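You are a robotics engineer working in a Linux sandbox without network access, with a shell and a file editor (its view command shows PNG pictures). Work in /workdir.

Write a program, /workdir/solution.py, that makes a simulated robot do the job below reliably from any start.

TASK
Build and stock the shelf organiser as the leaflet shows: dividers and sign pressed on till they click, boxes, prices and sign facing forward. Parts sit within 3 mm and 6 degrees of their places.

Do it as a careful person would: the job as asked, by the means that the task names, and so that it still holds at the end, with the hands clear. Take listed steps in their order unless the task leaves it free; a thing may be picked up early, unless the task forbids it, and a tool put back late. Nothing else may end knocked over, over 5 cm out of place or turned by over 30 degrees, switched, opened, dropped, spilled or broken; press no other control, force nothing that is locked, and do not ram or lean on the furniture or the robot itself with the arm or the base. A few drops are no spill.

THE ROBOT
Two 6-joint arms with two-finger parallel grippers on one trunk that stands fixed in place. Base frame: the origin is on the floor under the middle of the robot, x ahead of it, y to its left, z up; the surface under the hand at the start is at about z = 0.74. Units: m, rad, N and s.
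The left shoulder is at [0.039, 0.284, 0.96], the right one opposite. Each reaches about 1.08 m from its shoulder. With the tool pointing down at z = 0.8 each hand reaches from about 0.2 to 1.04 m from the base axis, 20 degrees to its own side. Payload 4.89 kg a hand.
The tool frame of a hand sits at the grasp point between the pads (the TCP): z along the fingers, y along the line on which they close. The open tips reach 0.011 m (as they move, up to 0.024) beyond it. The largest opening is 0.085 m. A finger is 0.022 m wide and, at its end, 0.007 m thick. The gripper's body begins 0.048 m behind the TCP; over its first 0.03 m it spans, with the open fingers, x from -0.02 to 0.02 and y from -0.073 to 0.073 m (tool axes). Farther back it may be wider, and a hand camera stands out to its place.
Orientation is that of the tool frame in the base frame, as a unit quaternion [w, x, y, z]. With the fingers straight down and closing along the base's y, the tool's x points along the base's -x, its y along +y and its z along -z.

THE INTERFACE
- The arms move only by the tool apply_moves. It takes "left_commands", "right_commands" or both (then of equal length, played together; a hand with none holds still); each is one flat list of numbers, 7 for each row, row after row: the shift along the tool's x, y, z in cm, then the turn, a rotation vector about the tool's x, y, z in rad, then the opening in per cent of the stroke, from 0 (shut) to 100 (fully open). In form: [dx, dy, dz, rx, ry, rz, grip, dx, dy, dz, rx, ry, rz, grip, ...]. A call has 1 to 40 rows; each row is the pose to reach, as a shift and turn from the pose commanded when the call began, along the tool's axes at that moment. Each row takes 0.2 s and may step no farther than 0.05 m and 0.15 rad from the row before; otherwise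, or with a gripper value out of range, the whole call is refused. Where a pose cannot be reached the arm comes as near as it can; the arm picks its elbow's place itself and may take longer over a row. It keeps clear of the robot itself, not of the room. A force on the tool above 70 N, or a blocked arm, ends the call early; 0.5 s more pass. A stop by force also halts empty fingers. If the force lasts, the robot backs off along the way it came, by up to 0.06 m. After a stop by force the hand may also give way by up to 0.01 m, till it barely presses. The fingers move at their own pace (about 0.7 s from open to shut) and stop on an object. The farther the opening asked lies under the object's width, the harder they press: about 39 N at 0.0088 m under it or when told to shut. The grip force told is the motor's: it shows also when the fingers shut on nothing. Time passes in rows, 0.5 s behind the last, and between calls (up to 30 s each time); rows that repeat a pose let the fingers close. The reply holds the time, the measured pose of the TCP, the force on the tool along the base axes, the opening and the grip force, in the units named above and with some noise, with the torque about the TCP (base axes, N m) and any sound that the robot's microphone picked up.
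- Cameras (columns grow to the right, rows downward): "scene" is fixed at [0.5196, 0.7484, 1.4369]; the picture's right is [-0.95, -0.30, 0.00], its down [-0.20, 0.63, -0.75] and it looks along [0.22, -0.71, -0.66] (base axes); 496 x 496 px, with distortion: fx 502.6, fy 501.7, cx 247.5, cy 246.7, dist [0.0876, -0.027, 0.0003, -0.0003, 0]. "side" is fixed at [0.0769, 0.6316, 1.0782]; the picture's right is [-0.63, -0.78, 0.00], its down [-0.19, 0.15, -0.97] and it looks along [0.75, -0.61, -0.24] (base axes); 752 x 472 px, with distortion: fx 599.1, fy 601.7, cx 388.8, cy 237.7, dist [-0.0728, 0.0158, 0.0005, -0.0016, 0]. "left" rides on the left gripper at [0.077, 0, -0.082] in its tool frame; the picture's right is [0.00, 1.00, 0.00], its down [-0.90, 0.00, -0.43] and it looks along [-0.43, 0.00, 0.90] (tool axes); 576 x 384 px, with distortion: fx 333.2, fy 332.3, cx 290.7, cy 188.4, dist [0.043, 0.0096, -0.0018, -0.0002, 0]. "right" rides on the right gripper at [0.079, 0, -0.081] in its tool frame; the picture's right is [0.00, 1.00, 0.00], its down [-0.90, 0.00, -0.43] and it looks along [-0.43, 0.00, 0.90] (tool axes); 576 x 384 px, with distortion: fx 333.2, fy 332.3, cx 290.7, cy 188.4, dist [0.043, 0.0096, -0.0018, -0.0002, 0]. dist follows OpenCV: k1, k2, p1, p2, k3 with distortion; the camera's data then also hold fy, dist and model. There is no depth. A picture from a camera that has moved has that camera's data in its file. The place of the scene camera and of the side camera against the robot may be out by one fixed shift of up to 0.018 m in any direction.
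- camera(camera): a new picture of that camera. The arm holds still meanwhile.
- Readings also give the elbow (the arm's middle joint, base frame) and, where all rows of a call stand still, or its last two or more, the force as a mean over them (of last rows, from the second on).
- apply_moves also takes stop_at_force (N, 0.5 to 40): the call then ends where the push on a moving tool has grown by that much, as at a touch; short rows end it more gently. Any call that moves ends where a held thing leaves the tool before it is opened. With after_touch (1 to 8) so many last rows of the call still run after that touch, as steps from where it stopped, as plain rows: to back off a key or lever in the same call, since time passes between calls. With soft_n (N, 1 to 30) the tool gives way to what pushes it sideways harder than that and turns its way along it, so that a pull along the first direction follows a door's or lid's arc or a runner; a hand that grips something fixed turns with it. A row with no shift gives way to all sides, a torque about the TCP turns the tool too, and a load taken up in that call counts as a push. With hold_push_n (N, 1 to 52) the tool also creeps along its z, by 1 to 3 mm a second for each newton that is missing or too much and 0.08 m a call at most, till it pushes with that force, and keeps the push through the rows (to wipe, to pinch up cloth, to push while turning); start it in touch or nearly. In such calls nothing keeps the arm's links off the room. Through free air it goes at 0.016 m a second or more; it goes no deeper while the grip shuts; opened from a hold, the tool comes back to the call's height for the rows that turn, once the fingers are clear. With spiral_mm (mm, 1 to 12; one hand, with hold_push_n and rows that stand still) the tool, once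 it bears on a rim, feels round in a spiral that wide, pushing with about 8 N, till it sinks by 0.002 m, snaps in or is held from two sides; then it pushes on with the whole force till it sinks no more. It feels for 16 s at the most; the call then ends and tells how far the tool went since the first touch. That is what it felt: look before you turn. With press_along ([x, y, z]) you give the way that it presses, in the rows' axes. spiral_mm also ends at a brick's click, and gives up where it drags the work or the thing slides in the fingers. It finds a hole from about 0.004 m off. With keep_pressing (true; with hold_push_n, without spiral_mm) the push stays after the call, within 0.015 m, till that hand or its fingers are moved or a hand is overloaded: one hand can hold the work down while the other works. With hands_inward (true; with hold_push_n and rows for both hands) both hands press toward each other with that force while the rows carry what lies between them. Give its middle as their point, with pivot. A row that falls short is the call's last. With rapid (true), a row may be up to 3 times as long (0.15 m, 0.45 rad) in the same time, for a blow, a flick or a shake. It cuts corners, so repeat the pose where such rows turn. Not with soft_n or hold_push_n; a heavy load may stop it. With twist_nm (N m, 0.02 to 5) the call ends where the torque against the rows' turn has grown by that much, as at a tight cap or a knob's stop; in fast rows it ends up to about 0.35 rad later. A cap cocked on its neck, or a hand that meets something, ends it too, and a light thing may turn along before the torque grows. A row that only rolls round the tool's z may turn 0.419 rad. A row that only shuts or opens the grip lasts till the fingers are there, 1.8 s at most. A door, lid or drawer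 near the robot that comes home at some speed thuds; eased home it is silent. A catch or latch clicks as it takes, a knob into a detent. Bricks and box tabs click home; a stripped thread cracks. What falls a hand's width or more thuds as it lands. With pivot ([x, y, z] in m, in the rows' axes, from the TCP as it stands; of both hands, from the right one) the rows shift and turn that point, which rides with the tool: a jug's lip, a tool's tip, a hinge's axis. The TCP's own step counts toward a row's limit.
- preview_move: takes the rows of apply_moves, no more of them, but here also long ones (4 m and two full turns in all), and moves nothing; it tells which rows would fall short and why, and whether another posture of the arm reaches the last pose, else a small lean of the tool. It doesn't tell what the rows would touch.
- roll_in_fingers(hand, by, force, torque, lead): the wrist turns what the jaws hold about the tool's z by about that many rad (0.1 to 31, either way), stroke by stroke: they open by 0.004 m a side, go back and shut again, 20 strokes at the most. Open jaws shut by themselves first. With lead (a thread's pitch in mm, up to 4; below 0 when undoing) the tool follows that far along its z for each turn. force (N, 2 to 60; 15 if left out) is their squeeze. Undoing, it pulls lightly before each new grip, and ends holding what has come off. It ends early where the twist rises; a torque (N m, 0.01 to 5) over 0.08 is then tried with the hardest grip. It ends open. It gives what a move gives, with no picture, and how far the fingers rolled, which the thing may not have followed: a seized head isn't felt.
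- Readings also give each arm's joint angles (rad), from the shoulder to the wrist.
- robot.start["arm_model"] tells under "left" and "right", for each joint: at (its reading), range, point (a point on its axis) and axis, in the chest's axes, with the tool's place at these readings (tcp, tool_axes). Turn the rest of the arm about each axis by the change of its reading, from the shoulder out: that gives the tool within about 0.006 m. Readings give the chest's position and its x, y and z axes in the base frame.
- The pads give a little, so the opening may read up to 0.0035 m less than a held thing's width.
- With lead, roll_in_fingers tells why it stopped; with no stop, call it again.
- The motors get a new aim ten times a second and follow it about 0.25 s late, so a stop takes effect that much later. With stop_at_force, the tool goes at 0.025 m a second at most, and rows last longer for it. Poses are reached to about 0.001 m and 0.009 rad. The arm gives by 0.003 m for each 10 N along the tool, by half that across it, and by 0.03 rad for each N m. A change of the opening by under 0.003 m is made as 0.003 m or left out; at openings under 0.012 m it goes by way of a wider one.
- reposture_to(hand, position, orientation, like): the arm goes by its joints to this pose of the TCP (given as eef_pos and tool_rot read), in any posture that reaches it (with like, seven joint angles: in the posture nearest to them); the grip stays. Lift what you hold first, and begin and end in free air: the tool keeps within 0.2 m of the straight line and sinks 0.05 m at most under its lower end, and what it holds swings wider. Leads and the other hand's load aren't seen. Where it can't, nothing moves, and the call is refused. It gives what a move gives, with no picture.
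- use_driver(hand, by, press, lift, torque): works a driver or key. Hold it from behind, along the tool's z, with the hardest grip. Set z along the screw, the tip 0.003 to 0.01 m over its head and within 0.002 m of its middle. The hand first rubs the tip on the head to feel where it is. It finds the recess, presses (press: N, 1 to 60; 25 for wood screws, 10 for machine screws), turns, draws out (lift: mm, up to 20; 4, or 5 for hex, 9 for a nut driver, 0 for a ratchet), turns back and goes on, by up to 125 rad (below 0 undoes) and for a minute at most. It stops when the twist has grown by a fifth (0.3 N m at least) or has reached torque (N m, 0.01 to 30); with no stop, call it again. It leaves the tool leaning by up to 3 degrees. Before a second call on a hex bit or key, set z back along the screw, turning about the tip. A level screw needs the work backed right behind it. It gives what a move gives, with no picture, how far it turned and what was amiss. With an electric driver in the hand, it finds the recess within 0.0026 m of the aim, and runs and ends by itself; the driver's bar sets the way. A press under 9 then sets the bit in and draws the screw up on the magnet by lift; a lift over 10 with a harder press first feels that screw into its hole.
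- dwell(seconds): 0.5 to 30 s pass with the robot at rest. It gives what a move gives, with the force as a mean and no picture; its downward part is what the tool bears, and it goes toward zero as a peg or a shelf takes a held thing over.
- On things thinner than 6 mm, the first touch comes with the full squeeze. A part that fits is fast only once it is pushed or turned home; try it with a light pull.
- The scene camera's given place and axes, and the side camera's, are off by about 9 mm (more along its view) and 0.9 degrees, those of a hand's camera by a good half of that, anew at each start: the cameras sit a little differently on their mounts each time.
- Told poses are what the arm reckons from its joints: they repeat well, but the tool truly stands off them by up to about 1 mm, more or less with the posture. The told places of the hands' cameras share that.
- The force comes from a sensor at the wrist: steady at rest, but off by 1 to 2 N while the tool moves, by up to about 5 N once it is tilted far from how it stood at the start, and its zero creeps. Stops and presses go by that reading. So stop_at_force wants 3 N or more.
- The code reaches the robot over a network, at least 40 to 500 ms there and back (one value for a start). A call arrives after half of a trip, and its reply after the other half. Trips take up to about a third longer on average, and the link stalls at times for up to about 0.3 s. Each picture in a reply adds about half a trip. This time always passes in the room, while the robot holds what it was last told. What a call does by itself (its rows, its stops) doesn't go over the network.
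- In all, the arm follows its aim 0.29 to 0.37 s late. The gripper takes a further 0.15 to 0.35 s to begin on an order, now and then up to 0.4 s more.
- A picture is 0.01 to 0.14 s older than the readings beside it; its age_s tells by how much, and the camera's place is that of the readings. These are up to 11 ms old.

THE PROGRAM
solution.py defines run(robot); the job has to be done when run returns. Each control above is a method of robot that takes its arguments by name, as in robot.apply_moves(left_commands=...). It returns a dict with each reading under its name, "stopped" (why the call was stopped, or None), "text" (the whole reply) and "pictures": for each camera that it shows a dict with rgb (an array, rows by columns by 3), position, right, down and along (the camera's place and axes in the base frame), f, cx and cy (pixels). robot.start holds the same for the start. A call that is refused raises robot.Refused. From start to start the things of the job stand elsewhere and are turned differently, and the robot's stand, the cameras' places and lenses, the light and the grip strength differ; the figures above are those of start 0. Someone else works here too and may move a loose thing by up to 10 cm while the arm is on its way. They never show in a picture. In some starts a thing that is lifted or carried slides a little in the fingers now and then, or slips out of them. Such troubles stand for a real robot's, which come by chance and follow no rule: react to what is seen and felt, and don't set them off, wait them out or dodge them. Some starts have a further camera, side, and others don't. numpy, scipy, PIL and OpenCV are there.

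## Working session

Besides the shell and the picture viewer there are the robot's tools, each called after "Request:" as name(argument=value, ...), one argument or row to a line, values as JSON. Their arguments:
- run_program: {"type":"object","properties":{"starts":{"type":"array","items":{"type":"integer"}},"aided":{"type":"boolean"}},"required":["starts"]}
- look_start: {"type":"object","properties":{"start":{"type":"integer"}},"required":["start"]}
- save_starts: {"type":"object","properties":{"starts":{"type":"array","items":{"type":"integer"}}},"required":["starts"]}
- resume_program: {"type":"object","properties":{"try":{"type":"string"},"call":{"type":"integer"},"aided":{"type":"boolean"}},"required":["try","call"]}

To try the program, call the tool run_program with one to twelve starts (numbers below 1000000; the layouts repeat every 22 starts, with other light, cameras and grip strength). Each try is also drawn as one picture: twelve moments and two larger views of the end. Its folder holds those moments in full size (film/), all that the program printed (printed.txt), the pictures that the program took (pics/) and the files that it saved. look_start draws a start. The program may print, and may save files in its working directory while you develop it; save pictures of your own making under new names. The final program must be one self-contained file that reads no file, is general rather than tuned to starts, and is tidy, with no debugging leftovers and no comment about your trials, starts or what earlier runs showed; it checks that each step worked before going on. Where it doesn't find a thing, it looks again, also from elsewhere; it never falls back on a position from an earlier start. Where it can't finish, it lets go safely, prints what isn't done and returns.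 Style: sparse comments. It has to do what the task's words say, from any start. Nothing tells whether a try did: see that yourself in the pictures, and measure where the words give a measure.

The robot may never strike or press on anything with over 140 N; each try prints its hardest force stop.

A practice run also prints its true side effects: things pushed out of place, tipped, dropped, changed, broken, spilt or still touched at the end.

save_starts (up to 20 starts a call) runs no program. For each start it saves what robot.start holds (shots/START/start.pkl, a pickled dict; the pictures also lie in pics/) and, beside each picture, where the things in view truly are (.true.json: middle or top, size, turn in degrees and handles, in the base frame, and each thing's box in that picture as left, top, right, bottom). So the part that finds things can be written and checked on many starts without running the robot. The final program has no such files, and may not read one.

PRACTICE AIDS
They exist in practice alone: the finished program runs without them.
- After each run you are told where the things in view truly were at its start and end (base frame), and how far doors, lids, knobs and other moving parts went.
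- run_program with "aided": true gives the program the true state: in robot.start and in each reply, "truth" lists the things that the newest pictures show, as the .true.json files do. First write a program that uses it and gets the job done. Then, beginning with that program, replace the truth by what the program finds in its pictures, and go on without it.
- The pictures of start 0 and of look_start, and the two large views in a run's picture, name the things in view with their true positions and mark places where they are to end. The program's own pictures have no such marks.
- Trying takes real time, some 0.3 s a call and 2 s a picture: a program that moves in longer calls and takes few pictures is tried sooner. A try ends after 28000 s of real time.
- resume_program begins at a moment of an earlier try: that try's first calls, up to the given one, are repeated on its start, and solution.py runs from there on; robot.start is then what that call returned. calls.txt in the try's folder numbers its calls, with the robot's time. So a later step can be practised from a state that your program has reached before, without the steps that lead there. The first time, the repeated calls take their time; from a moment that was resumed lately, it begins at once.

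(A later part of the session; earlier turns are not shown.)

```bash
cd /workdir; cat src/e_scene.py
```

```text
# ---------------------------------------------------------------- the table and what is on it

SURVEY = ((0.62, 0.6), (0.82, 0.6), (0.82, 0.35), (0.62, 0.35), (0.62, 0.1), (0.8, 0.1))
# Rounds of a search: the shift of a fresh overview, if any; how far off to look; the score that will do.
SEARCH = ((None, 0.38, SURE), (None, 0.24, 0.7), (None, 0.3, PLAUSIBLE), ((0, 0), 0.3, 0.7), (None, 0.24, PLAUSIBLE),
          ((-0.07, -0.1), 0.3, PLAUSIBLE), ((0.04, 0.08), 0.3, PLAUSIBLE))
PARKED = shift(0.55, 0.6, 1.1) @ DOWN
KIT = [(LEAFLET, WHITE | DARK | ORANGE | PINK | TEAL, 1), (SIGN, DARK | RED, 1), (RACK, WOOD, 1),
       *((BOX, colour, 2) for colour in LANES), (DIVIDER, WHITE, 4), *((CLIP, colour, 1) for colour in LANES)]
VANTAGES = np.array([[looking_at((0, 0, 0), azimuth, elevation, distance, roll) for roll in range(0, 360, 45)]
                     for azimuth in range(0, 360, 20) for elevation in (30, 45, 62, 80)
                     for distance in (0.22, 0.3, 0.42)])


class Scene:
    def __init__(self, robot):
        self.robot = robot
        self.arms = {side: Arm(robot, side) for side in SIDES}
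        self.table = Solid.of([(450, 1500, -900, 900, 700, TABLE / MM)])
        self.base = Part(BASE, DARK)
        self.parts = [self.base]
        self.shunned, self.prepared, self.loosened = [], False, False
        self.chance = np.random.default_rng(0)

    def all(self, *shapes):
        return [part for part in self.parts if part.shape in shapes]

    def riders(self, carrier):
        return [part for part in self.parts if part.carrier is carrier]

    def put(self, carrier, pose):
        carrier.pose = pose
        for part in self.riders(carrier):
            part.pose = pose @ part.place

    def others(self, *parts):
        return solid_of(part for part in self.parts if part.pose is not None and part not in parts)

    def obstacles(self, *parts):
        return Solid.join([self.others(*parts), self.table])

    def partner(self, arm):
        return next(other for other in self.arms.values() if other is not arm)

    def travel(self, arm, tool):
        """Parks the other hand and takes this one to the pose."""
        idle = self.partner(arm)
        parked = mirrored(idle.side, PARKED)
        if apart(idle.aim, parked)[0] > 0.01:
            try:
                self.move(idle, parked)
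            except Blocked:
                self.move(arm, mirrored(arm.side, PARKED))
                self.move(idle, parked)
        self.move(arm, tool)

    def move(self, arm, tool, reserved=NOTHING):
        """Takes the hand to the pose, round everything that is known."""
        joints, stretch = inverse_kinematics(arm.side, tool)
        other = self.partner(arm)
        moving = Solid.join([hand(arm.gap)] + ([arm.held.shape.solid.at(arm.hold)] if arm.held else []))
        fixed = Solid.join([self.obstacles(arm.held), body(other.side, other.pose, other.gap).grown(0.02), reserved])
        waypoints = reachable(joints, stretch) and route(arm.side, arm.joints, joints, moving, fixed)
        if not waypoints:
            raise Blocked(f"the {arm.side} hand has no free way")
        if arm.follow(waypoints):
            raise Trouble(f"the {arm.side} hand was stopped on its way")

    def lift_clear(self, arm):
        """Raises a hand above whatever may stand on the table."""
        height = TABLE + 0.23 - arm.aim[2, 3]
        if height > 0.01:
            with suppress(Blocked):
                self.move(arm, forward_kinematics(arm.side, raised(arm.side, arm.joints, height))[0])

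    def snap(self, arm):
        return View(arm, self.robot.camera(camera=arm.side)["pictures"][arm.side])

    def views_from(self, arm, tools):
        views = []
        for tool in tools:
            if reachable(*inverse_kinematics(arm.side, tool)):
                self.travel(arm, tool)
                views.append(self.snap(arm))
        return views

    def overview(self, offset=(0, 0)):
        return [view for arm in self.arms.values() for view in self.views_from(
            arm, [mirrored(arm.side, shift(x + offset[0], y + offset[1], 1.08) @ DOWN) for x, y in SURVEY])]

    def look(self, target, merit, earlier=(), busy=None, reserved=NOTHING):
        """A picture of the target from the best place that a hand can get to, away from the earlier ones.

        A busy arm stays where it is, and the reserved space is left to it. None if there is no such place.
        """
        arms = [arm for arm in self.arms.values() if arm is not busy]
        tools = shift(target) @ VANTAGES
        eyes = (tools[:, 0] @ CAMERA)[:, :3, 3]
        merits = np.array([merit(eye) for eye in eyes], float)
        for view in earlier:
            merits *= np.clip(norm(eyes - view.camera[:3, 3], axis=1) / 0.25, 0, 1)
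        scores = np.array([merits[:, None] / (8 + strain(arm.side, tools)) for arm in arms])
        fixed = Solid.join([self.obstacles(), reserved])
        for index in np.argsort(-scores, axis=None)[:np.count_nonzero(scores > 0)]:
            which, *vantage = np.unravel_index(index, scores.shape)
            arm, tool = arms[which], tools[tuple(vantage)]
            if room(arm.side, inverse_kinematics(arm.side, tool[None])[0], hand(STROKE), fixed)[0] > 0.019:
                try:
                    self.move(arm, tool, reserved) if busy else self.travel(arm, tool)
                except Blocked:
                    continue
                if arm.gap < 0.06 and not arm.held:
                    arm.grip(STROKE)
                return self.snap(arm)
        return None

    def survey(self):
        """Finds the table and every part, and calibrates the cameras on the fingers and the base."""
        views, stills = self.overview(), {}
        for arm in self.arms.values():
            own = [view for view in views if view.arm is arm]
            stills[arm], arm.tint = pad_view(arm, own), table_tint(own)
        self.table = find_table(views)
        found = search(self.base, views, self.others(), self.table, self.area(0.08), [UPRIGHT])
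        if not found:
            raise Trouble("the base is not in sight")
        self.base.pose = found[0][1].pose
        facing(self.base, views, self.others(self.base))
        for arm in self.arms.values():
            way = self.base.middle - mirrored(arm.side, shift(SHOULDER))[:3, 3]
            heading = np.degrees(np.arctan2(way[1], way[0]))
            views += self.views_from(arm, [looking_at(self.base.middle, heading + azimuth, 55, 0.42, roll) for azimuth, roll
                                           in ((-35, -70), (0, -100), (0, 0), (0, 100), (35, 70))])
            if calibrate(arm, self.base, [view for view in views if view.arm is arm], stills[arm]) < PLAUSIBLE:
                raise Trouble("the base does not show as it should")
        self.table = find_table(views)
        for shape, colour, count in KIT:
            parts = [Part(shape, colour) for _ in range(count)]
            found = search(parts[0], views, self.others(), self.table, self.area(0.12 if shape is LEAFLET else 0),
                           shape.rests[:2 if shape is DIVIDER else 1], count)
            self.parts += parts
            for part, (score, guess) in itertools.zip_longest(parts, found, fillvalue=(0, None)):
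                part.pose, part.unsure = guess.pose if score > 0.3 else None, score < 0.65 and shape is not LEAFLET
            if shape is RACK:
                self.fill_rack(parts[0], views)
        self.parts = [part for part in self.parts if part.shape is not LEAFLET or part.pose is not None]
        for part in self.all(*MOVABLE):
            if part.unsure:
                part.forget()
                part.unsure = False
                self.find(part)
            elif part.pose is not None:
                fit(part, best_views(part, views, self.others(part)), self.others(part), sliding(3, 3))
                self.face(part, views)

    def area(self, margin=0.0):
        corners = self.table.corners()[0, :, :2]
        return corners.min(0) + margin, corners.max(0) - margin

    def fill_rack(self, rack, views):
        """Puts the grey stops on the side of the rack that shows more grey."""
        def greyness(pose):
            return sum(hue(Part(BACK_STOP, DARK, pose @ slot), views, self.others()) for slot in SLOTS[:3])

        if rack.pose is None:
            self.find(rack)
        for k, slot in enumerate(SLOTS):
            stop = Part(BACK_STOP, DARK) if k < 3 else Part(FRONT_STOP, CLEAR)
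            stop.carrier, stop.place = rack, slot
            self.parts.append(stop)
        self.put(rack, max(rack.pose, rack.pose @ spin(Z, 180), key=greyness))
        stops = self.riders(rack)
        others = self.others(rack, *stops)
        fit(rack, best_views(rack, views, others), others, sliding(3, 2), riders=stops)

    def face(self, part, views):
        """Makes sure which way the part's front looks, if its marks can be seen."""
        if not part.shape.marks:
            return
        points, normal, _ = part.shape.marks[0]
        others, closer = self.others(part), []
        cover = Solid.join([others, self.table.grown(-MM)])

        def merit(eye):
            sights = [(apply(rival.pose, points), rival.pose[:3, :3] @ normal) for rival in flipped(part)]
            return max((1 - cover.hides(mark, eye).mean()) * ((eye - mark[0]) @ out / norm(eye - mark[0]) - 0.25)
                       / norm(eye - mark[0]) for mark, out in sights)

        while (lead := facing(part, views + closer, others)) < 15 and len(closer) < 3:
            view = self.look(part.middle, merit, closer)
            if view is None:
                break
            closer.append(view)
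            fit(part, closer, others, sliding(3, 3))
        part.unsure = lead < 15

    def audit(self, views):
        """Forgets the loose parts that the views do not show where they were."""
        for part in self.all(RACK, *MOVABLE):
            if part.pose is not None and part.carrier is None:
                others, seen = self.others(part), part.at(part.pose)
                near = [view for view in views if norm(view.camera[:3, 3] - part.middle) < 0.55]
                if sum(map(len, outlines([part], near, others))) > 150 and support(part, near, others) < 0.6:
                    fit(seen, near, others, sliding(4, 4))
                    note("audit", seen, near, part.pose, None, part, likeness(seen, near, others))
                    if likeness(seen, near, others) < 0.4:
                        part.forget()

    def find(self, part):
        """Looks for a part round where it was last, then all over the table."""
        for rider in self.riders(part):
            rider.pose = None
        for arm in self.arms.values():
            self.lift_clear(arm)
        spots = [apply(pose, part.shape.centre) for pose in part.trail]
        target, views = next((spot for spot in spots[::-1] if norm((spot - spots[0])[:2]) < 0.15), None), []
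        for offset, distance, enough in SEARCH:
            if offset:
                views = self.overview(offset)
                found = search(part, views, self.others(), self.table, self.area(), part.shape.rests)
                target, views = found[0][1].middle if found else target, []
            if target is None:
                continue
            target = np.r_[target[:2], min(target[2], TABLE + 0.05)]
            views = self.circle(target, max(distance, 2.5 * part.shape.radius), views)
            self.audit(views)
            score, guess = self.locate(part, views, target)
            note("found", guess, views, target, score)
            if score > enough:
                self.put(part, guess.pose)
                self.face(part, views)
                return
            target = guess.middle if score > 0.4 else target
        raise Trouble(f"the {part} is not to be found")

    def circle(self, target, distance, views):
        """The views and three more of the target, from about that distance."""
        cover = self.others()
        points = target + 0.03 * np.array([Z, X + Z / 2, Y + Z / 2, Z / 2 - X, Z / 2 - Y])

        def merit(eye):
            sight = eye - target
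            fitness = np.exp(-((norm(sight) - distance) / 0.12) ** 2 - ((sight[2] / norm(sight) - 0.85) / 0.35) ** 2)
            return fitness * (1.1 - cover.hides(points, eye).mean())

        for _ in range(3):
            views = views + list(filter(None, [self.look(target, merit, views)]))
        return views

    def locate(self, part, views, target):
        """The likeliest pose of a part near the target, with its score."""
        shape, others = part.shape, self.others()
        found = search(part, views, others, self.table, (target[:2] - 0.2, target[:2] + 0.2), shape.rests)
        for pose in self.haunts(part):
            guess = part.at(pose)
            fit(guess, views, others, np.r_[3 * MM, 3 * MM, 0 if shape in (BASE, RACK) else 3 * MM, 0, 0, rad(3)])
            found.append((likeness(guess, views, others), guess))
        if shape not in (BASE, RACK, LEAFLET):
            score, guess = trace(part, views, [other for other in self.parts if other.pose is not None], target)
            found.append((score - 0.03, guess and self.laid(guess, score, views)))
        score, guess = max(found + [(0, None)], key=lambda entry: entry[0])
        if guess and part.trail and shape is RACK:
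            guess.pose = min((guess.pose @ flip for flip in shape.alike), key=lambda pose: apart(pose, part.trail[-1])[1])
        elif guess and part.taken_at is not None and shape in STOPS and guess.pose[2, 2] < 0.7:
            guess.pose = min((guess.pose @ flip for flip in shape.alike), key=lambda pose: norm(pose[:3, 3] - part.taken_at)
                             - 0.1 * pose[2, 2] - 0.001 * pose[2, 1])
        return score, guess

    def haunts(self, part):
        """The poses in which a missing part is worth trying first."""
        poses = part.trail[-2:]
        if part.shape in STOPS:
            poses += [rack.pose @ slot for rack in self.all(RACK) if rack.pose is not None for slot in SLOTS]
        return poses + [self.base.pose @ step.place for step in STEPS if step.shape is part.shape and self.base.pose is not None]

    def laid(self, part, score, views):
        """The part lying level on what is beneath it, if the views bear that out; else as it is."""
        shape, others = part.shape, self.others()
        pose, rest = max(itertools.product([part.pose @ flip for flip in shape.alike], shape.rests),
                         key=lambda pair: pair[0][2, :3] @ pair[1][2, :3])
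        tilt = np.cross(pose[:3, :3] @ rest[2, :3], Z)
        level = part.at(shift(part.middle) @ frame(turn(tilt)) @ shift(-part.middle) @ pose)
        lifts = np.array([shift(0, 0, height * MM) for height in np.arange(-5, 5, 0.25)])
        free = gaps(level.solid, lifts, self.obstacles()) > 0
        if pose[2, :3] @ rest[2, :3] > 0.98 and free.any() and not free[0]:
            level.pose = lifts[free.argmax()] @ level.pose
            fit(level, views, others, sliding(2, 2))
            if likeness(level, views, others) > score - 0.06:
                return level
        return part.at(pose)

    def anchor(self, view, near, hands=NOTHING):
        """The base's pose by this picture, if it shows it well enough near the point; else None."""
        rigid = [part for part in self.riders(self.base) if part.shape is DIVIDER]
        others = Solid.join([self.others(self.base, *rigid), hands])
        base, *riders = [part.at(part.pose) for part in [self.base, *rigid]]
        fit(base, [view], others, np.array([6 * MM, 6 * MM, 1.5 * MM, 0, 0, rad(1.5)]), shift(near), riders)
        agreement, doubt = support(base, [view], others, riders), vagueness([base, *riders], view, others, shift(near))
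        note("base", base, view, self.base.pose, None, agreement, doubt / MM, (base.pose @ inv(self.base.pose) @ shift(near))[:3, 3] / MM - near / MM)
        return base.pose if agreement > 0.6 and doubt < MM else None

    def anchored(self, views, near, arm=None):
        """The views that show the base, each set right by it; the arm's own view moves the base instead."""
        good = []
        for view in filter(None, views):
            pose = self.anchor(view, near, NOTHING if arm in (None, view.arm) else body(arm.side, arm.pose, arm.gap))
            if pose is not None:
                if view.arm is arm:
                    self.put(self.base, pose)
                view.told = self.base.pose @ inv(pose) @ view.told
                good.append(view)
        return good
```

```bash
cd /workdir; cat src/f_job.py
```

```text
# ---------------------------------------------------------------- handling parts

class Handler(Scene):
    def station_of(self, part):
        """Where the part is, and how far it has to rise to come free."""
        heights = np.array([15, 26, 40, 60, 90]) * MM
        free = gaps(part.solid, np.array([shift(0, 0, height) for height in heights]), self.others(part), 3 * MM)
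        return Station(part.pose, heights[np.round(free, 3).argmax()] * Z)

    def confirm(self, part, view):
        """Fits a resting part to the picture, or forgets it if it is not there."""
        others = self.others(part)
        if part.shape in STOPS and abs(part.pose[2, 2]) > 0.99:
            reaches = [np.r_[1.5 * MM, mm * MM, 0, rad([3, 0, 1.5])] for mm in (2, 6)]
            score, seen = best_fit(part, [view], others, reaches, part.pose)
        else:
            score, seen = best_fit(part, [view], others, [sliding(3, 3), sliding(9, 7)])
            score *= part.shape in STOPS or min(1, hue(seen, [view], others) / 0.12)
        note("seen", seen, view, part.pose, None, part, score)
        if score < 0.45:
            for missing in filter(None, (part.carrier, part)):
                missing.forget()
            raise Trouble(f"the {part} is not where it was")
        self.put(part, seen.pose)

    def close_on(self, arm, part, grasp):
        backed = grasp.pose @ shift(0, 0, -grasp.back)
        self.travel(arm, part.pose @ backed)
        arm.grip(grasp.opening)
        self.confirm(part, self.snap(arm))
        tool = part.pose @ grasp.pose
        arm.slide(tool @ shift(0, 0, 0.015 - grasp.back))
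        struck = arm.slide(tool, rest=1, stop_at_force=6)
        if not struck:
            arm.grip(grasp.width - 4 * MM if part.shape is BOX else 0)
            note("grip", arm.gap, grasp.width)
        if struck or abs(arm.gap - grasp.width) > 2.5 * MM:
            self.release(arm, grasp)
            part.forget()
            raise Trouble(f"the fingers {'struck' if struck else 'missed'} the {part}")

    def take(self, arm, part, grasp):
        self.close_on(arm, part, grasp)
        arm.held, arm.hold, arm.grasp, arm.source = part, inv(grasp.pose), grasp, self.station_of(part)
        part.carrier, part.trail, part.taken_at = None, [], part.pose[:3, 3]
        arm.slide(shift(arm.source.rise) @ arm.aim, step=0.008)

    def release(self, arm, grasp):
        arm.held = None
        arm.grip(grasp.opening)
        arm.slide(arm.aim @ shift(0, 0, -grasp.back), rest=1)

    def side_view(self, arm, tools):
        """The other hand's picture of the held part, from about the line on which the fingers close."""
        part, hands = arm.held, body(arm.side, arm.pose, arm.gap)
        points = apply(part.pose, part.shape.hull.grown(MM).corners()[0])
        others = Solid.join([self.others(part), hands])
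        target = (part.middle + np.r_[part.middle[:2], TABLE]) / 2

        def merit(eye):
            sight = eye - part.middle
            square = (sight @ arm.pose[:3, 1] / norm(sight)) ** 2
            return (1 - others.hides(points, eye).mean()) ** 2 * (0.1 + square) / max(norm(sight), 4 * part.shape.radius)

        reserved = Solid.join([body(arm.side, tool, arm.grasp.opening).grown(0.02) for tool in tools])
        return self.look(target, merit, busy=arm, reserved=reserved)

    def inspect_hold(self, arm, views):
        """Finds how the part sits in the fingers; it may have slid or swung about the pads."""
        part = arm.held
        others = Solid.join([self.others(part), hand(arm.gap).at(arm.pose)])
        pads = arm.pose @ shift(0, 0, fingertip(arm.gap) - 0.01)
        reaches = [np.r_[mm * MM, 2 * MM, mm * MM, rad([0.5, degrees, 0.5])] for mm, degrees in ((2, 1), (6, 6), (15, 20))]
        score, seen = best_fit(part.at(arm.pose @ arm.hold), views, others, reaches, pads)
        note("hold", seen, views, arm.pose @ arm.hold, arm.pose, part, score)
        if score > 0.35:
            part.pose = seen.pose
        arm.hold = inv(arm.pose) @ part.pose
        return score

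    def set_down(self, arm, station):
        part = arm.held
        self.travel(arm, shift(station.rise) @ station.pose @ inv(arm.hold))
        self.inspect_hold(arm, [self.snap(arm)])
        tool = station.pose @ inv(arm.hold)
        arm.slide(shift(station.rise) @ tool)
        stopped = arm.slide(shift(0, 0, -8 * MM) @ tool, step=0.003, rest=1, stop_at_force=4)
        note("down", stopped, (arm.pose - tool)[:3, 3] / MM)
        self.release(arm, arm.grasp)
        part.pose = station.pose
        view = self.snap(arm)
        self.confirm(part, view)
        if part.unsure:
            self.face(part, [view])

    def align(self, arm, place):
        """Measures the held part against the base with both cameras."""
        goal = self.base.pose @ place
        tool = goal @ inv(arm.hold)
        views = [self.snap(arm), self.side_view(arm, [arm.pose, tool, tool @ shift(0, 0, -arm.grasp.back)])]
        arm.play([arm.aim])
        views = self.anchored(views, goal[:3, 3], arm)
        if not views:
            self.base.forget()
            raise Trouble("the base is not where it was")
        if self.inspect_hold(arm, views) < 0.4:
            raise Trouble(f"the {arm.held} cannot be made out in the fingers")

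    def lower(self, arm, tool, rise):
        """Lowers the held part from above its place till it touches; tells how much is missing."""
        above, close = shift(0, 0, rise[2]) @ tool, shift(0, 0, 5 * MM) @ tool
        arm.slide(above, step=0.004, rest=1)
        arm.settle(above)
        stopped = None
        if arm.held.shape in (BOX, CLIP):
            stopped = arm.slide(close @ inv(above) @ arm.aim, step=0.004, rest=1, stop_at_force=6)
            if not stopped:
                arm.settle(close)
        if not stopped:
            arm.slide(shift(0, 0, tool[2, 3] - arm.pose[2, 3] - 3 * MM) @ arm.aim, step=0.004, rest=1, stop_at_force=6)
        note("lower", stopped, (arm.pose - tool)[:3, 3] / MM)
        return arm.pose[2, 3] - tool[2, 3]

    def click(self, arm):
        """Presses the held part ever harder; tells whether it clicked."""
        for force in (25, 40, 52):
            if "snap" not in arm.heard:
                arm.press(force)
                note("press", force, arm.heard)
        arm.slide(shift(0, 0, 0.7 * MM) @ arm.pose)
        return "snap" in arm.heard

    def mount(self, arm, station, step):
        part, place = arm.held, inv(self.base.pose) @ station.pose
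        self.travel(arm, shift(station.rise) @ station.pose @ inv(arm.hold))
        for attempt in range(3):
            self.align(arm, place)
            tool = self.base.pose @ place @ inv(arm.hold)
            arm.heard = ""
            missing = self.lower(arm, tool, station.rise)
            if missing > 4.5 * MM and attempt and part.shape is not BOX:
                stopped = arm.press(8, spiral_mm=3)
                missing = arm.pose[2, 3] - tool[2, 3]
                note("spiral", stopped, (arm.pose - tool)[:3, 3] / MM)
            self.loosened |= "pop" in arm.heard
            if missing < 6 * MM and self.click(arm) if part.shape in CLICKING else missing < 4.5 * MM:
                break
            arm.slide(shift(0, 0, tool[2, 3] + station.rise[2] - arm.pose[2, 3]) @ arm.pose, step=0.006, rest=1)
        else:
            raise Trouble(f"the {part} does not go home")
        part.carrier, part.place, part.pose = self.base, step.place, self.base.pose @ step.place
        self.release(arm, arm.grasp)
        if part.shape not in CLICKING:
            self.check(part, self.anchored([self.snap(arm), self.snap(self.partner(arm))], part.middle, arm), station.drop)

    def check(self, part, views, drop=0.0):
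        """Measures a mounted part against its place; one that is off counts as loose again."""
        others = self.others(part)

        def merit(eye):
            return (1 - others.hides(apply(part.pose, part.shape.edges[::7]), eye).mean()) ** 2 / norm(eye - part.middle)

        for again in range(4):
            seen = part.at(shift(0, 0, drop / 2) @ part.pose)
            fit(seen, views, others, np.r_[4 * MM, 4 * MM, 4 * MM + drop / 2, 0, 0, rad(3)])
            score, offset = support(seen, views, others), inv(part.pose) @ seen.pose
            note("done", seen, views, part.pose, None, part, score)
            slack = (2.5 if part.shape in STOPS else min(1.6 + 0.4 * part.corrections, 2.8)) * MM
            good = norm(offset[:2, 3]) < slack and abs(offset[2, 3]) < 2.8 * MM and abs(offset[1, 0]) < rad(4)
            if score > 0.5 and len(views) > (1 if good else 2) or again == 3:
                break
            views = views + self.anchored([self.look(part.middle, merit, views)], part.middle)
        if score < 0.4:
            part.forget()
        elif not good:
            part.carrier, part.pose, part.corrections = None, seen.pose, part.corrections + 1
        if part.carrier is None:
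            raise Trouble(f"the {part} is not in its place")

    def drag(self, part):
        """Draws a part that no grasp suits toward free space, with the shut fingers on its top."""
        others, skin = self.others(part), apply(part.pose, part.shape.skin)
        spot = skin[np.argmax(skin[:, 2] - 2 * norm((skin - part.middle)[:, :2], axis=1))]
        touches = [Grasp(inv(part.pose) @ shift(spot) @ spin(Y, -lean) @ spin(Z, yaw) @ DOWN @ shift(0, 0, -fingertip(0) - lean * MM / 5),
                         0, 0, 0.04, lean / 30, False) for lean in (0, 20, 40) for yaw in range(-90, 91, 30)]
        options = []
        for length, heading in itertools.product((0.02, 0.04, 0.07, 0.1), rad(np.arange(0, 360, 20))):
            vector = length * turn(heading * Z)[:, 0]
            free = gaps(part.solid, np.array([shift(f * vector + 3 * MM * Z) for f in np.linspace(0, 1, 9)]), others, 0.04)
            if free.min() > min(free[0], 0) - MM and self.table.grown(-0.05 * (X + Y)).distance(
                    np.r_[(part.middle + vector)[:2], TABLE][None]) == 0:
                options.append((free[-1] - 0.1 * (length + vector[0]) + self.chance.uniform(0, 0.008), vector))
        for _, vector in sorted(options, key=lambda option: -option[0]):
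            for side, touch in self.sliding_grasps(part, touches, vector, self.obstacles(part))[:1]:
                arm, tool = self.arms[side], part.pose @ touch.pose
                self.travel(arm, tool @ shift(0, 0, -touch.back))
                arm.grip(0)
                arm.slide(shift(0, 0, 0.012) @ tool)
                part.forget()
                if arm.slide(shift(0, 0, -0.008) @ tool, step=0.003, rest=1, stop_at_force=3):
                    arm.slide(shift(vector) @ arm.aim, step=0.004, hold_push_n=5, press_along=(-tool[2, :3]).tolist())
                    part.trail = [shift(vector) @ part.trail[-1]]
                note("drag", vector / MM, (arm.pose - tool)[:3, 3] / MM)
                arm.slide(shift(0, 0, 0.04) @ arm.pose)
                return True
        return False

    def sliding_grasps(self, part, grasps, vector, fixed):
        """The hands and grasps that can slide the part along the vector, the easiest first."""
        stations = [Station(shift(f * vector) @ part.pose, 0 * Z) for f in (0, 0.5, 1)]
        found = [(cost + grasp.cost, side, grasp) for side in SIDES if grasps
                 for grasp, cost in zip(grasps, station_costs(side, grasps, stations).max(1)) if np.isfinite(cost)]
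        return [(side, grasp) for _, side, grasp in sorted(found, key=lambda entry: entry[0])
                if min(leeway(side, grasp, station, fixed) for station in stations) > 4 * MM]


# ---------------------------------------------------------------- the job

def goals(step, base):
    return [Station(base @ step.place @ alike, base[:3, :3] @ step.rise) for alike in step.shape.alike]


class Job(Handler):
    def loose(self, *shapes):
        return [part for part in self.all(*shapes) if part.carrier is not self.base and part.pose is not None]

    def pending(self):
        return [step for step in STEPS if not any(part.place is step.place for part in self.riders(self.base))]

    def difficulty(self, shifts):
        """The strain of each step for each shift of the base."""
        rows, built = [], [self.base.solid]
        for step in STEPS:
            pose, steepest = self.base.pose @ step.place, np.cos(rad(50 if step.shape is SIGN else 35))
            grasps = [grasp for grasp in GRASPS[step.shape] if grasp.fitting and -grasp.pose[2, 2] > steepest and gaps(
                hand(grasp.opening), approach(pose @ grasp.pose, grasp), Solid.join(built)).min() > 2 * MM]
            stations = [goal for vector in shifts for goal in goals(step, shift(vector + 0.012 * X) @ self.base.pose)[:2]]
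            parts = [part for part in self.loose(step.shape) if part.colour == step.colour]
            costs = []
            for side in SIDES:
                cost = station_costs(side, grasps, stations) + np.array([[grasp.cost] for grasp in grasps])
                if step.shape in STOPS:
                    cost[[not all(self.can_take(side, grasp, part) for part in parts) for grasp in grasps]] = np.inf
                elif step.shape is DIVIDER and not any(part.middle[1] * (1 if side == "left" else -1) > 0 for part in parts):
                    cost += 2
                costs.append(cost.reshape(len(grasps), len(shifts), -1).min((0, 2)))
            rows.append(np.min(costs, 0))
            built.append(step.shape.solid.at(pose))
        return np.array(rows)

    def can_take(self, side, grasp, part):
        station = self.station_of(part)
        return (np.isfinite(station_costs(side, [grasp], [station])[0, 0])
                and leeway(side, grasp, station, self.obstacles(part, *self.loose(*MOVABLE))) > 2 * MM)

    def pull_grasps(self, vector, fixed):
        """The ways to draw the base along by a stud that lies in line with its middle, the easiest first."""
        way, grasps = self.base.pose[:3, :3].T @ vector / norm(vector), []
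        for grasp in GRASPS[BASE]:
            stud = apply(grasp.pose, fingertip(grasp.width) * Z)
            lever = abs(np.cross(stud, way)[2])
            if lever < 0.025 and stud @ way > 0:
                grasps.append(grasp._replace(cost=grasp.cost + 40 * lever))
        return self.sliding_grasps(self.base, grasps, vector, fixed)

    def bring_base(self):
        """Slides the base nearer if some of the places lie beyond easy reach; tells whether it did."""
        shifts = np.array([(0, 0, 0)] + [(x, y, 0) for x in np.arange(-0.2, 0.001, 0.02)
                                         for y in np.arange(-0.2, 0.201, 0.02) if np.hypot(x, y) > 0.015])
        strains = np.minimum(self.difficulty(shifts), 30)
        costs = strains.sum(0) / 4 + 2 * np.maximum(strains.max(0), 2.2) + 10 * norm(shifts, axis=1)
        note("difficulty", strains[:, 0])
        if strains[:, 0].max() < 3.2:
            return False
        movable, options = self.loose(*MOVABLE), []
        fixed = self.others(self.base, *movable)
        for vector, cost in zip(shifts[1:], costs[1:]):
            path = np.array([shift(f * vector) @ self.base.pose for f in np.linspace(0.15, 1, 7)])
            corners = self.table.local(apply(path[-1], BASE.vertices))[0]
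            if cost < costs[0] - 1 and (abs(corners) < self.table.half[0] + 0.01)[:, :2].all() \
                    and gaps(BASE.solid, path, fixed).min() > 8 * MM:
                blockers = [part for part in movable if gaps(BASE.solid, path, part.solid).min() < 8 * MM]
                options.append((cost + 1.2 * len(blockers), vector, path, blockers))
        for _, vector, path, blockers in sorted(options, key=lambda option: option[0]):
            for side, grasp in self.pull_grasps(vector, self.obstacles(self.base, *blockers))[:1]:
                note("pull", vector * 1000, [str(part) for part in blockers], side)
                reserved = Solid.join([BASE.solid.at(pose) for pose in path])
                if all(self.clear_away(part, reserved) for part in blockers):
                    self.pull(self.arms[side], grasp, vector)
                    return True
        return False

    def pull(self, arm, grasp, vector):
        self.close_on(arm, self.base, grasp)
        start = arm.pose
        stopped = arm.slide(shift(vector) @ arm.aim, step=0.008, rest=1)
        note("pulled", stopped, (arm.pose - start)[:3, 3] / MM)
        self.put(self.base, shift(*(arm.pose - start)[:2, 3], 0) @ self.base.pose)
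        self.base.trail = []
        self.base.forget()
        self.release(arm, grasp)

    def route_for(self, part, ends, final, ignored=()):
        spots = free_spots(part, self.table, self.others(part)) if final and part.carrier is None else []
        return ends and plan(part.shape, self.station_of(part), spots, ends, self.obstacles(part, *ignored), final, self.shunned)

    def make_room(self, part, ends, final, depth):
        """Clears away a part that keeps the hand from this one; tells whether it did."""
        movable = [other for other in self.loose(*MOVABLE) if other is not part]
        for ignored in [[other] for other in movable if norm(other.middle - part.middle) < 0.3] + [movable]:
            legs = self.route_for(part, ends, final, ignored) or []
            stations = [self.station_of(part)] + [leg.station for leg in legs]
            uses = [(leg.side, leg.grasp, station) for k, leg in enumerate(legs) for station in stations[k:k + 2]]
            reserved = Solid.join([body(side, station.pose @ grasp.pose, grasp.opening) for side, grasp, station in uses])
            if any(self.clear_away(other, reserved, depth - 1) for other in ignored
                   if any(leeway(*use, other.solid) < 2 * MM for use in uses)):
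                return True
        return False

    def clear_away(self, part, reserved, depth=2):
        """Puts a part elsewhere, out of the reserved space; tells whether that could be done."""
        for _ in range(4):
            spots = free_spots(part, self.table, Solid.join([self.others(part), reserved]))
            legs = self.route_for(part, spots, False)
            if legs:
                self.carry(part, legs[0])
                return True
            if not (depth and self.make_room(part, spots, False, depth)):
                break
        return False

    def fetch_far(self):
        """Brings round the parts that the built organiser would bar the hands from."""
        built = Solid.join([step.shape.solid.at(self.base.pose @ step.place) for step in STEPS[:-1]])
        fixed = Solid.join([built, self.obstacles(*self.loose(*MOVABLE))])
        for part in self.loose(BOX, CLIP, SIGN):
            spots = free_spots(part, self.table, self.others(part), 8)
            if spots and not plan(part.shape, self.station_of(part), [], spots, fixed, False):
                self.clear_away(part, Solid.join([self.base.solid.grown(0.02), part.solid.grown(0.05)]))

    def carry(self, part, leg, step=None):
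        """Takes the part to the leg's station, which is its place if the step is given."""
        arm = self.arms[leg.side]
        note("leg", part, [leg])
        self.shunned.append((leg.side, leg.grasp))
        self.take(arm, part, leg.grasp)
        self.mount(arm, leg.station, step) if step else self.set_down(arm, leg.station)
        self.shunned.pop()

    def ends_for(self, part, step):
        """The stations at which the part may be let go for the step."""
        ends, here = goals(step, self.base.pose), self.station_of(part)
        if norm(part.middle - part.at(ends[0].pose).middle) < 0.012:
            return [end._replace(rise=here.rise) for end in ends]
        if part.shape in STOPS:
            ends += [Station(shift(0, 0, drop) @ end.pose, end.rise - drop * Z, drop) for end in ends for drop in (0.02, 0.035)]
        return ends

    def advance(self, step):
        """Brings a part one leg nearer to the step's place."""
        place = step.shape.solid.at(self.base.pose @ step.place)
        parts = sorted((part for part in self.loose(step.shape) if part.colour == step.colour),
                       key=lambda part: (part.carrier is not None, norm(part.middle - place.centre[0])))
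        for part in self.loose(*MOVABLE, *STOPS):
            if part is not parts[0] and gaps(part.solid, np.array([UPRIGHT, shift(0, 0, -0.04)]), place).min() < -MM:
                if self.clear_away(part, NOTHING) or self.drag(part):
                    return
        for part in parts:
            if part.unsure and part.corrections < 3:
                part.corrections += 1
                if self.clear_away(part, part.solid.grown(0.03)):
                    return
            legs = self.route_for(part, self.ends_for(part, step), True)
            if legs:
                return self.carry(part, legs[0], step if len(legs) == 1 else None)
        if not (any(self.make_room(part, self.ends_for(part, step), True, 2) for part in parts) or self.drag(parts[0])):
            parts[0].forget()
            raise Trouble(f"no {parts[0]} can be brought to its place")

    def press_dividers(self):
        """Presses the dividers home again after one of them has been heard to come off."""
        for part in [part for part in self.riders(self.base) if part.shape is DIVIDER]:
            grasps = [grasp for grasp in GRASPS[DIVIDER] if grasp.fitting]
            for side, grasp in self.sliding_grasps(part, grasps, 0 * Z, self.obstacles(part))[:1]:
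                self.close_on(self.arms[side], part, grasp)
                self.arms[side].heard = ""
                self.click(self.arms[side])
                self.release(self.arms[side], grasp)
        self.loosened = False

    def inspect(self):
        """Checks the price clips and the boxes once more, from all round."""
        views = []
        for _ in range(4):
            views += filter(None, [self.look(self.base.middle + 0.06 * Z, lambda eye: eye[2] > TABLE + 0.3, views)])
        views = self.anchored(views, self.base.middle)
        for part in self.all(CLIP, BOX):
            self.check(part, views)

    def recover(self):
        """Empties the hands and finds what has gone missing."""
        for arm in self.arms.values():
            if arm.held:
                self.set_down(arm, arm.source)
        for _ in self.parts:
            for part in [part for part in self.parts if part.pose is None and part.carrier is None][:1]:
                self.find(part)

    def proceed(self):
        """Does the next thing; tells whether the job is done."""
        self.recover()
        steps = self.pending()
        if not self.prepared:
            if not self.bring_base():
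                self.fetch_far()
                self.prepared = True
        elif self.loosened:
            self.press_dividers()
        elif steps:
            self.advance(steps[0])
        else:
            self.inspect()
            return True
        return False

    def work(self):
        fewest, patience = np.inf, 0
        while True:
            if len(self.pending()) < fewest:
                fewest, patience, self.shunned = len(self.pending()), 30, []
            if patience <= 0:
                raise Trouble("there is no more headway")
            patience -= 1
            try:
                if self.proceed():
                    return
            except (Trouble, self.robot.Refused) as trouble:
                print(f"{trouble}; trying again")
                patience -= 1

    def withdraw(self):
        """Lets go of what is still held, on whatever lies beneath, and takes the hands away."""
        for arm in self.arms.values():
            with suppress(Trouble, self.robot.Refused):
                if arm.held:
                    arm.slide(shift(0, 0, TABLE - arm.aim[2, 3]) @ arm.aim, step=0.004, stop_at_force=4)
                    self.release(arm, arm.grasp)
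                self.lift_clear(arm)
        with suppress(Trouble, self.robot.Refused):
            self.travel(self.arms["left"], PARKED)


def run(robot):
    job = Job(robot)
    try:
        job.survey()
        job.work()
        print("The organiser is built and stocked.")
    except (Trouble, robot.Refused) as trouble:
        print(f"Stopped: {trouble}.")
        print("Not in place:", ", ".join(str(Part(step.shape, step.colour)) for step in job.pending()) or "nothing known")
    finally:
        job.withdraw()
```

```bash
cd /workdir; cat src/z_dev.py
```

```text
# ---------------------------------------------------------------- dev hooks
import pickle, time, traceback, base64, zlib
DEV = dict(job=None, calls=0, n=0, views=[], t=0, truth=[], told=set(), steps=set(), drops={})
SHAPES = {s.name: s for s in (BASE, DIVIDER, BACK_STOP, FRONT_STOP, CLIP, BOX, SIGN, RACK, LEAFLET)}
np.set_printoptions(suppress=True, precision=4, linewidth=200)

def dump_state(job):
    return dict(parts=[(p.shape.name, p.colour, p.pose, p.place) for p in job.parts], table=tuple(job.table),
                more=[(p.carrier and job.parts.index(p.carrier), list(p.trail), p.taken_at, p.unsure) for p in job.parts],
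                arms={k: (a.mount, a.tint, a.opening, a.aim) for k, a in job.arms.items()})

def load_state(job, st):
    job.parts = [Part(SHAPES[n], c, pose) for n, c, pose, _ in st['parts']]
    for p, (_, _, _, place), (c, last, at, unsure) in zip(job.parts, st['parts'], st['more']):
        p.carrier, p.trail, p.taken_at, p.unsure = None if c is None else job.parts[c], last if isinstance(last, list) else [last] * (last is not None), at, unsure
        p.place = next((s.place for s in STEPS if place is not None and np.allclose(s.place, place)), place)
    job.base = job.parts[0]; job.table = Solid(*st['table']); job.prepared = st.get('prepared', False)
    for k, a in job.arms.items(): a.mount, a.tint, a.opening, a.aim = st['arms'][k]

def delta(pose, ref, axes):
    R = axes[:3, :3]
    return f"{(R.T @ (pose[:3,3]-ref[:3,3]) / MM).round(1)}{np.degrees(R.T @ rotvec(pose[:3,:3] @ ref[:3,:3].T)).round(1)}"

def kin(t, p):
    return p.shape.name in t['name'] and COLOUR_NAMES.get(p.colour, '') in t['name']

def true_error(part):
    ts = [t for t in DEV['truth'] if kin(t, part)]; b = [t for t in DEV['truth'] if 'base' in t['name']]
    if not ts or not b or part.place is None: return ''
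    t = min(ts, key=lambda t: norm(np.array(t['centre']) - part.middle)); B = DEV['job'].base.pose
    e = B[:3, :3].T @ (np.array(t['centre']) - np.r_[b[0]['centre'][:2], TABLE]) - apply(part.place, part.shape.centre) + 0.5 * MM * Y * (part.shape is BOX)
    return f"TRUE {(e / MM).round(1)} yaw {(t['yaw'] - b[0]['yaw'] + 180) % 360 - 180} tilt {t['tilt']}"

def note(tag, *a):
    job = DEV['job']; head = f"[{DEV['calls']} {DEV['t']:.0f}s] {tag}"
    if tag == 'found':
        part, views, target, score = a
        print(head, *[f"v{v.n}" for v in views], part, part and part.middle.round(3), part and part.pose[2, :3].round(2), f"{score:.2f}")
        for v in views if part else (): DEV['views'][v.n].setdefault('fits', []).append((tag, part.shape.name, part.colour, part.pose, part.pose, v.told))
    elif tag in ('seen', 'hold', 'base', 'done', 'audit'):
        part, views, ref = a[:3]; axes = a[3] if a[3] is not None else ref
        views = views if isinstance(views, list) else [views]; c = shift(part.shape.centre)
        print(head, *[f"v{v.n}" for v in views], delta(part.pose @ c, ref @ c, axes) if tag != 'base' else a[-1].round(1),
              *[f"{x:.2f}" for x in a[4:] if isinstance(x, float)], f"{part} {true_error(a[4])}" if tag in ('done', 'audit') else '')
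        for v in views: DEV['views'][v.n].setdefault('fits', []).append((tag, part.shape.name, part.colour, part.pose, ref, v.told))
    elif tag == 'leg':
        print(head, a[0], a[0].middle.round(3), [(l.side[0], 'xyz'[abs(l.grasp.pose[:3,1]).argmax()] + f"{l.grasp.width*1e3:.0f}", (-l.grasp.pose[:3,2]).round(1).tolist(), l.station.pose[:2,3].round(2).tolist(), l.station.drop) for l in a[1]])
    else:
        print(head, *[(x.round(1) if isinstance(x, np.ndarray) else round(x, 4) if isinstance(x, float) else 'force' if isinstance(x, str) and 'force on the tool changed' in x and len(x) < 250 else x) for x in a])

class Spy:
    def __init__(self, robot): self.r = robot; self.start = robot.start; self.Refused = robot.Refused
    def __getattr__(self, name):
        def call(**k):
            DEV['calls'] += 1; r = getattr(self.r, name)(**k); DEV['t'] = r.get('t', DEV['t'])
            if name == 'camera':
                DEV['pic'] = r['pictures'][k['camera']]; T = r.get('truth') or []; DEV['truth'] = T = T['things'] if isinstance(T, dict) else T
                job = DEV['job']
                for t in T if DEV.get('surveyed') else ():
                    c = np.array(t['centre']); ps = [p for p in job.parts if kin(t, p)]; key = (t['name'], *(c * 100).round())
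                    if ps and all(p.pose is None or norm(p.middle - c) > 0.008 for p in ps) and key not in DEV['told']:
                        DEV['told'].add(key); print(f"[{DEV['calls']}]   ??", t['name'], t['centre'], t['yaw'], 'tilt', t['tilt'], 'known' if all(p.pose is not None for p in ps) else 'lost')
            if r.get('heard') or (r['stopped'] and 'changed by as much' not in r['stopped']): print(f"[{DEV['calls']}]   !!", r.get('heard'), (r['stopped'] or '')[:110])
            return r
        return call

_snap = Scene.snap
def snap(self, arm):
    v = _snap(self, arm); p = dict(DEV['pic']); p['png'] = cv2.imencode('.png', p.pop('rgb'))[1]
    v.n = len(DEV['views']); DEV['views'].append(dict(side=arm.side, tag=str(v.n), pic=p, tool=arm.pose, gap=arm.gap, state=dump_state(self), truth=DEV['truth']))
    return v
Scene.snap = snap

_init = Scene.__init__
def init(self, robot):
    _init(self, robot); DEV['job'] = self
Scene.__init__ = init

_advance = Job.advance
def advance(self, step):
    n = STEPS.index(step)
    if n >= STOP_AT: raise SystemError('stop')
    if n not in DEV['steps']:
        DEV['steps'].add(n); DEV['n'] = n
        pickle.dump(dict(dump_state(self), step=n, calls=DEV['calls'], prepared=True), open(f'state{n}.pkl', 'wb'))
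        print(f"=== step {n} call {DEV['calls']}")
    return _advance(self, step)
Job.advance = advance

_survey = Scene.survey
def survey(self):
    _survey(self); DEV['surveyed'] = True; pickle.dump(dict(dump_state(self), calls=DEV['calls']), open('survey.pkl', 'wb'))
Scene.survey = survey

_follow = Arm.follow
def follow(self, waypoints, rest=2):
    n = DEV['n']
    if self.held and DEV['steps'] and n in DROPS and n not in DEV['drops']:
        rng = np.random.default_rng([n, int(abs(DEV['job'].base.pose[1, 3]) * 1e5)]); DEV['drops'][n] = True; rows = []
        self.play = lambda poses, rest: rows.extend(poses); _follow(self, waypoints); del self.play
        k = min(len(rows) - 1, int(rng.uniform(*DROP_SPAN) * len(rows))); part = self.held; out = []
        if k > 30: self.play(rows[:k - 30]); rows = rows[k - 30:]; k = 30
        for i, pose in enumerate(rows[:k + 4]):
            s = inv(self.aim) @ pose; out += [*(100 * s[:3, 3]), *rotvec(s[:3, :3]), 0 if self.opening == 0 and i < k else 100 * min(STROKE, self.opening if i < k else self.grasp.width + 0.012) / STROKE]
        self.read(self.robot.apply_moves(**{self.side + '_commands': np.round(out, 5).tolist()})); self.aim = self.pose
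        self.opening = min(STROKE, self.grasp.width + 0.012); print(f"[{DEV['calls']}] INJECTED drop of {part} at", (self.pose @ self.hold)[:3, 3].round(3))
        self.feel('left the tool')
    return _follow(self, waypoints, rest)
Arm.follow = follow
RESUME, STOP_AT, DROPS, DROP_SPAN = None, 99, (), (0, 0.7)
_run = run
def run(robot):
    global RESUME
    if RESUME:
        RESUME = pickle.loads(zlib.decompress(base64.b64decode(RESUME))); DEV['calls'] = RESUME['calls']; DEV['surveyed'] = True
        Scene.survey = lambda self: load_state(self, RESUME)
    t0 = time.process_time(); import sys; out = sys.stdout; sys.stdout = open('log.txt', 'w', buffering=1)
    try: _run(Spy(robot))
    except BaseException: print(traceback.format_exc()[-900:])
    print('cpu', round(time.process_time() - t0), 'calls', DEV['calls'], 'views', len(DEV['views']), 't', DEV['t'])
    pickle.dump(DEV['views'], open('views.pkl', 'wb')); sys.stdout = out
    print(''.join([l for l in open('log.txt') if not l.startswith(('[', '===', ' '))][-3:])[-300:])
```

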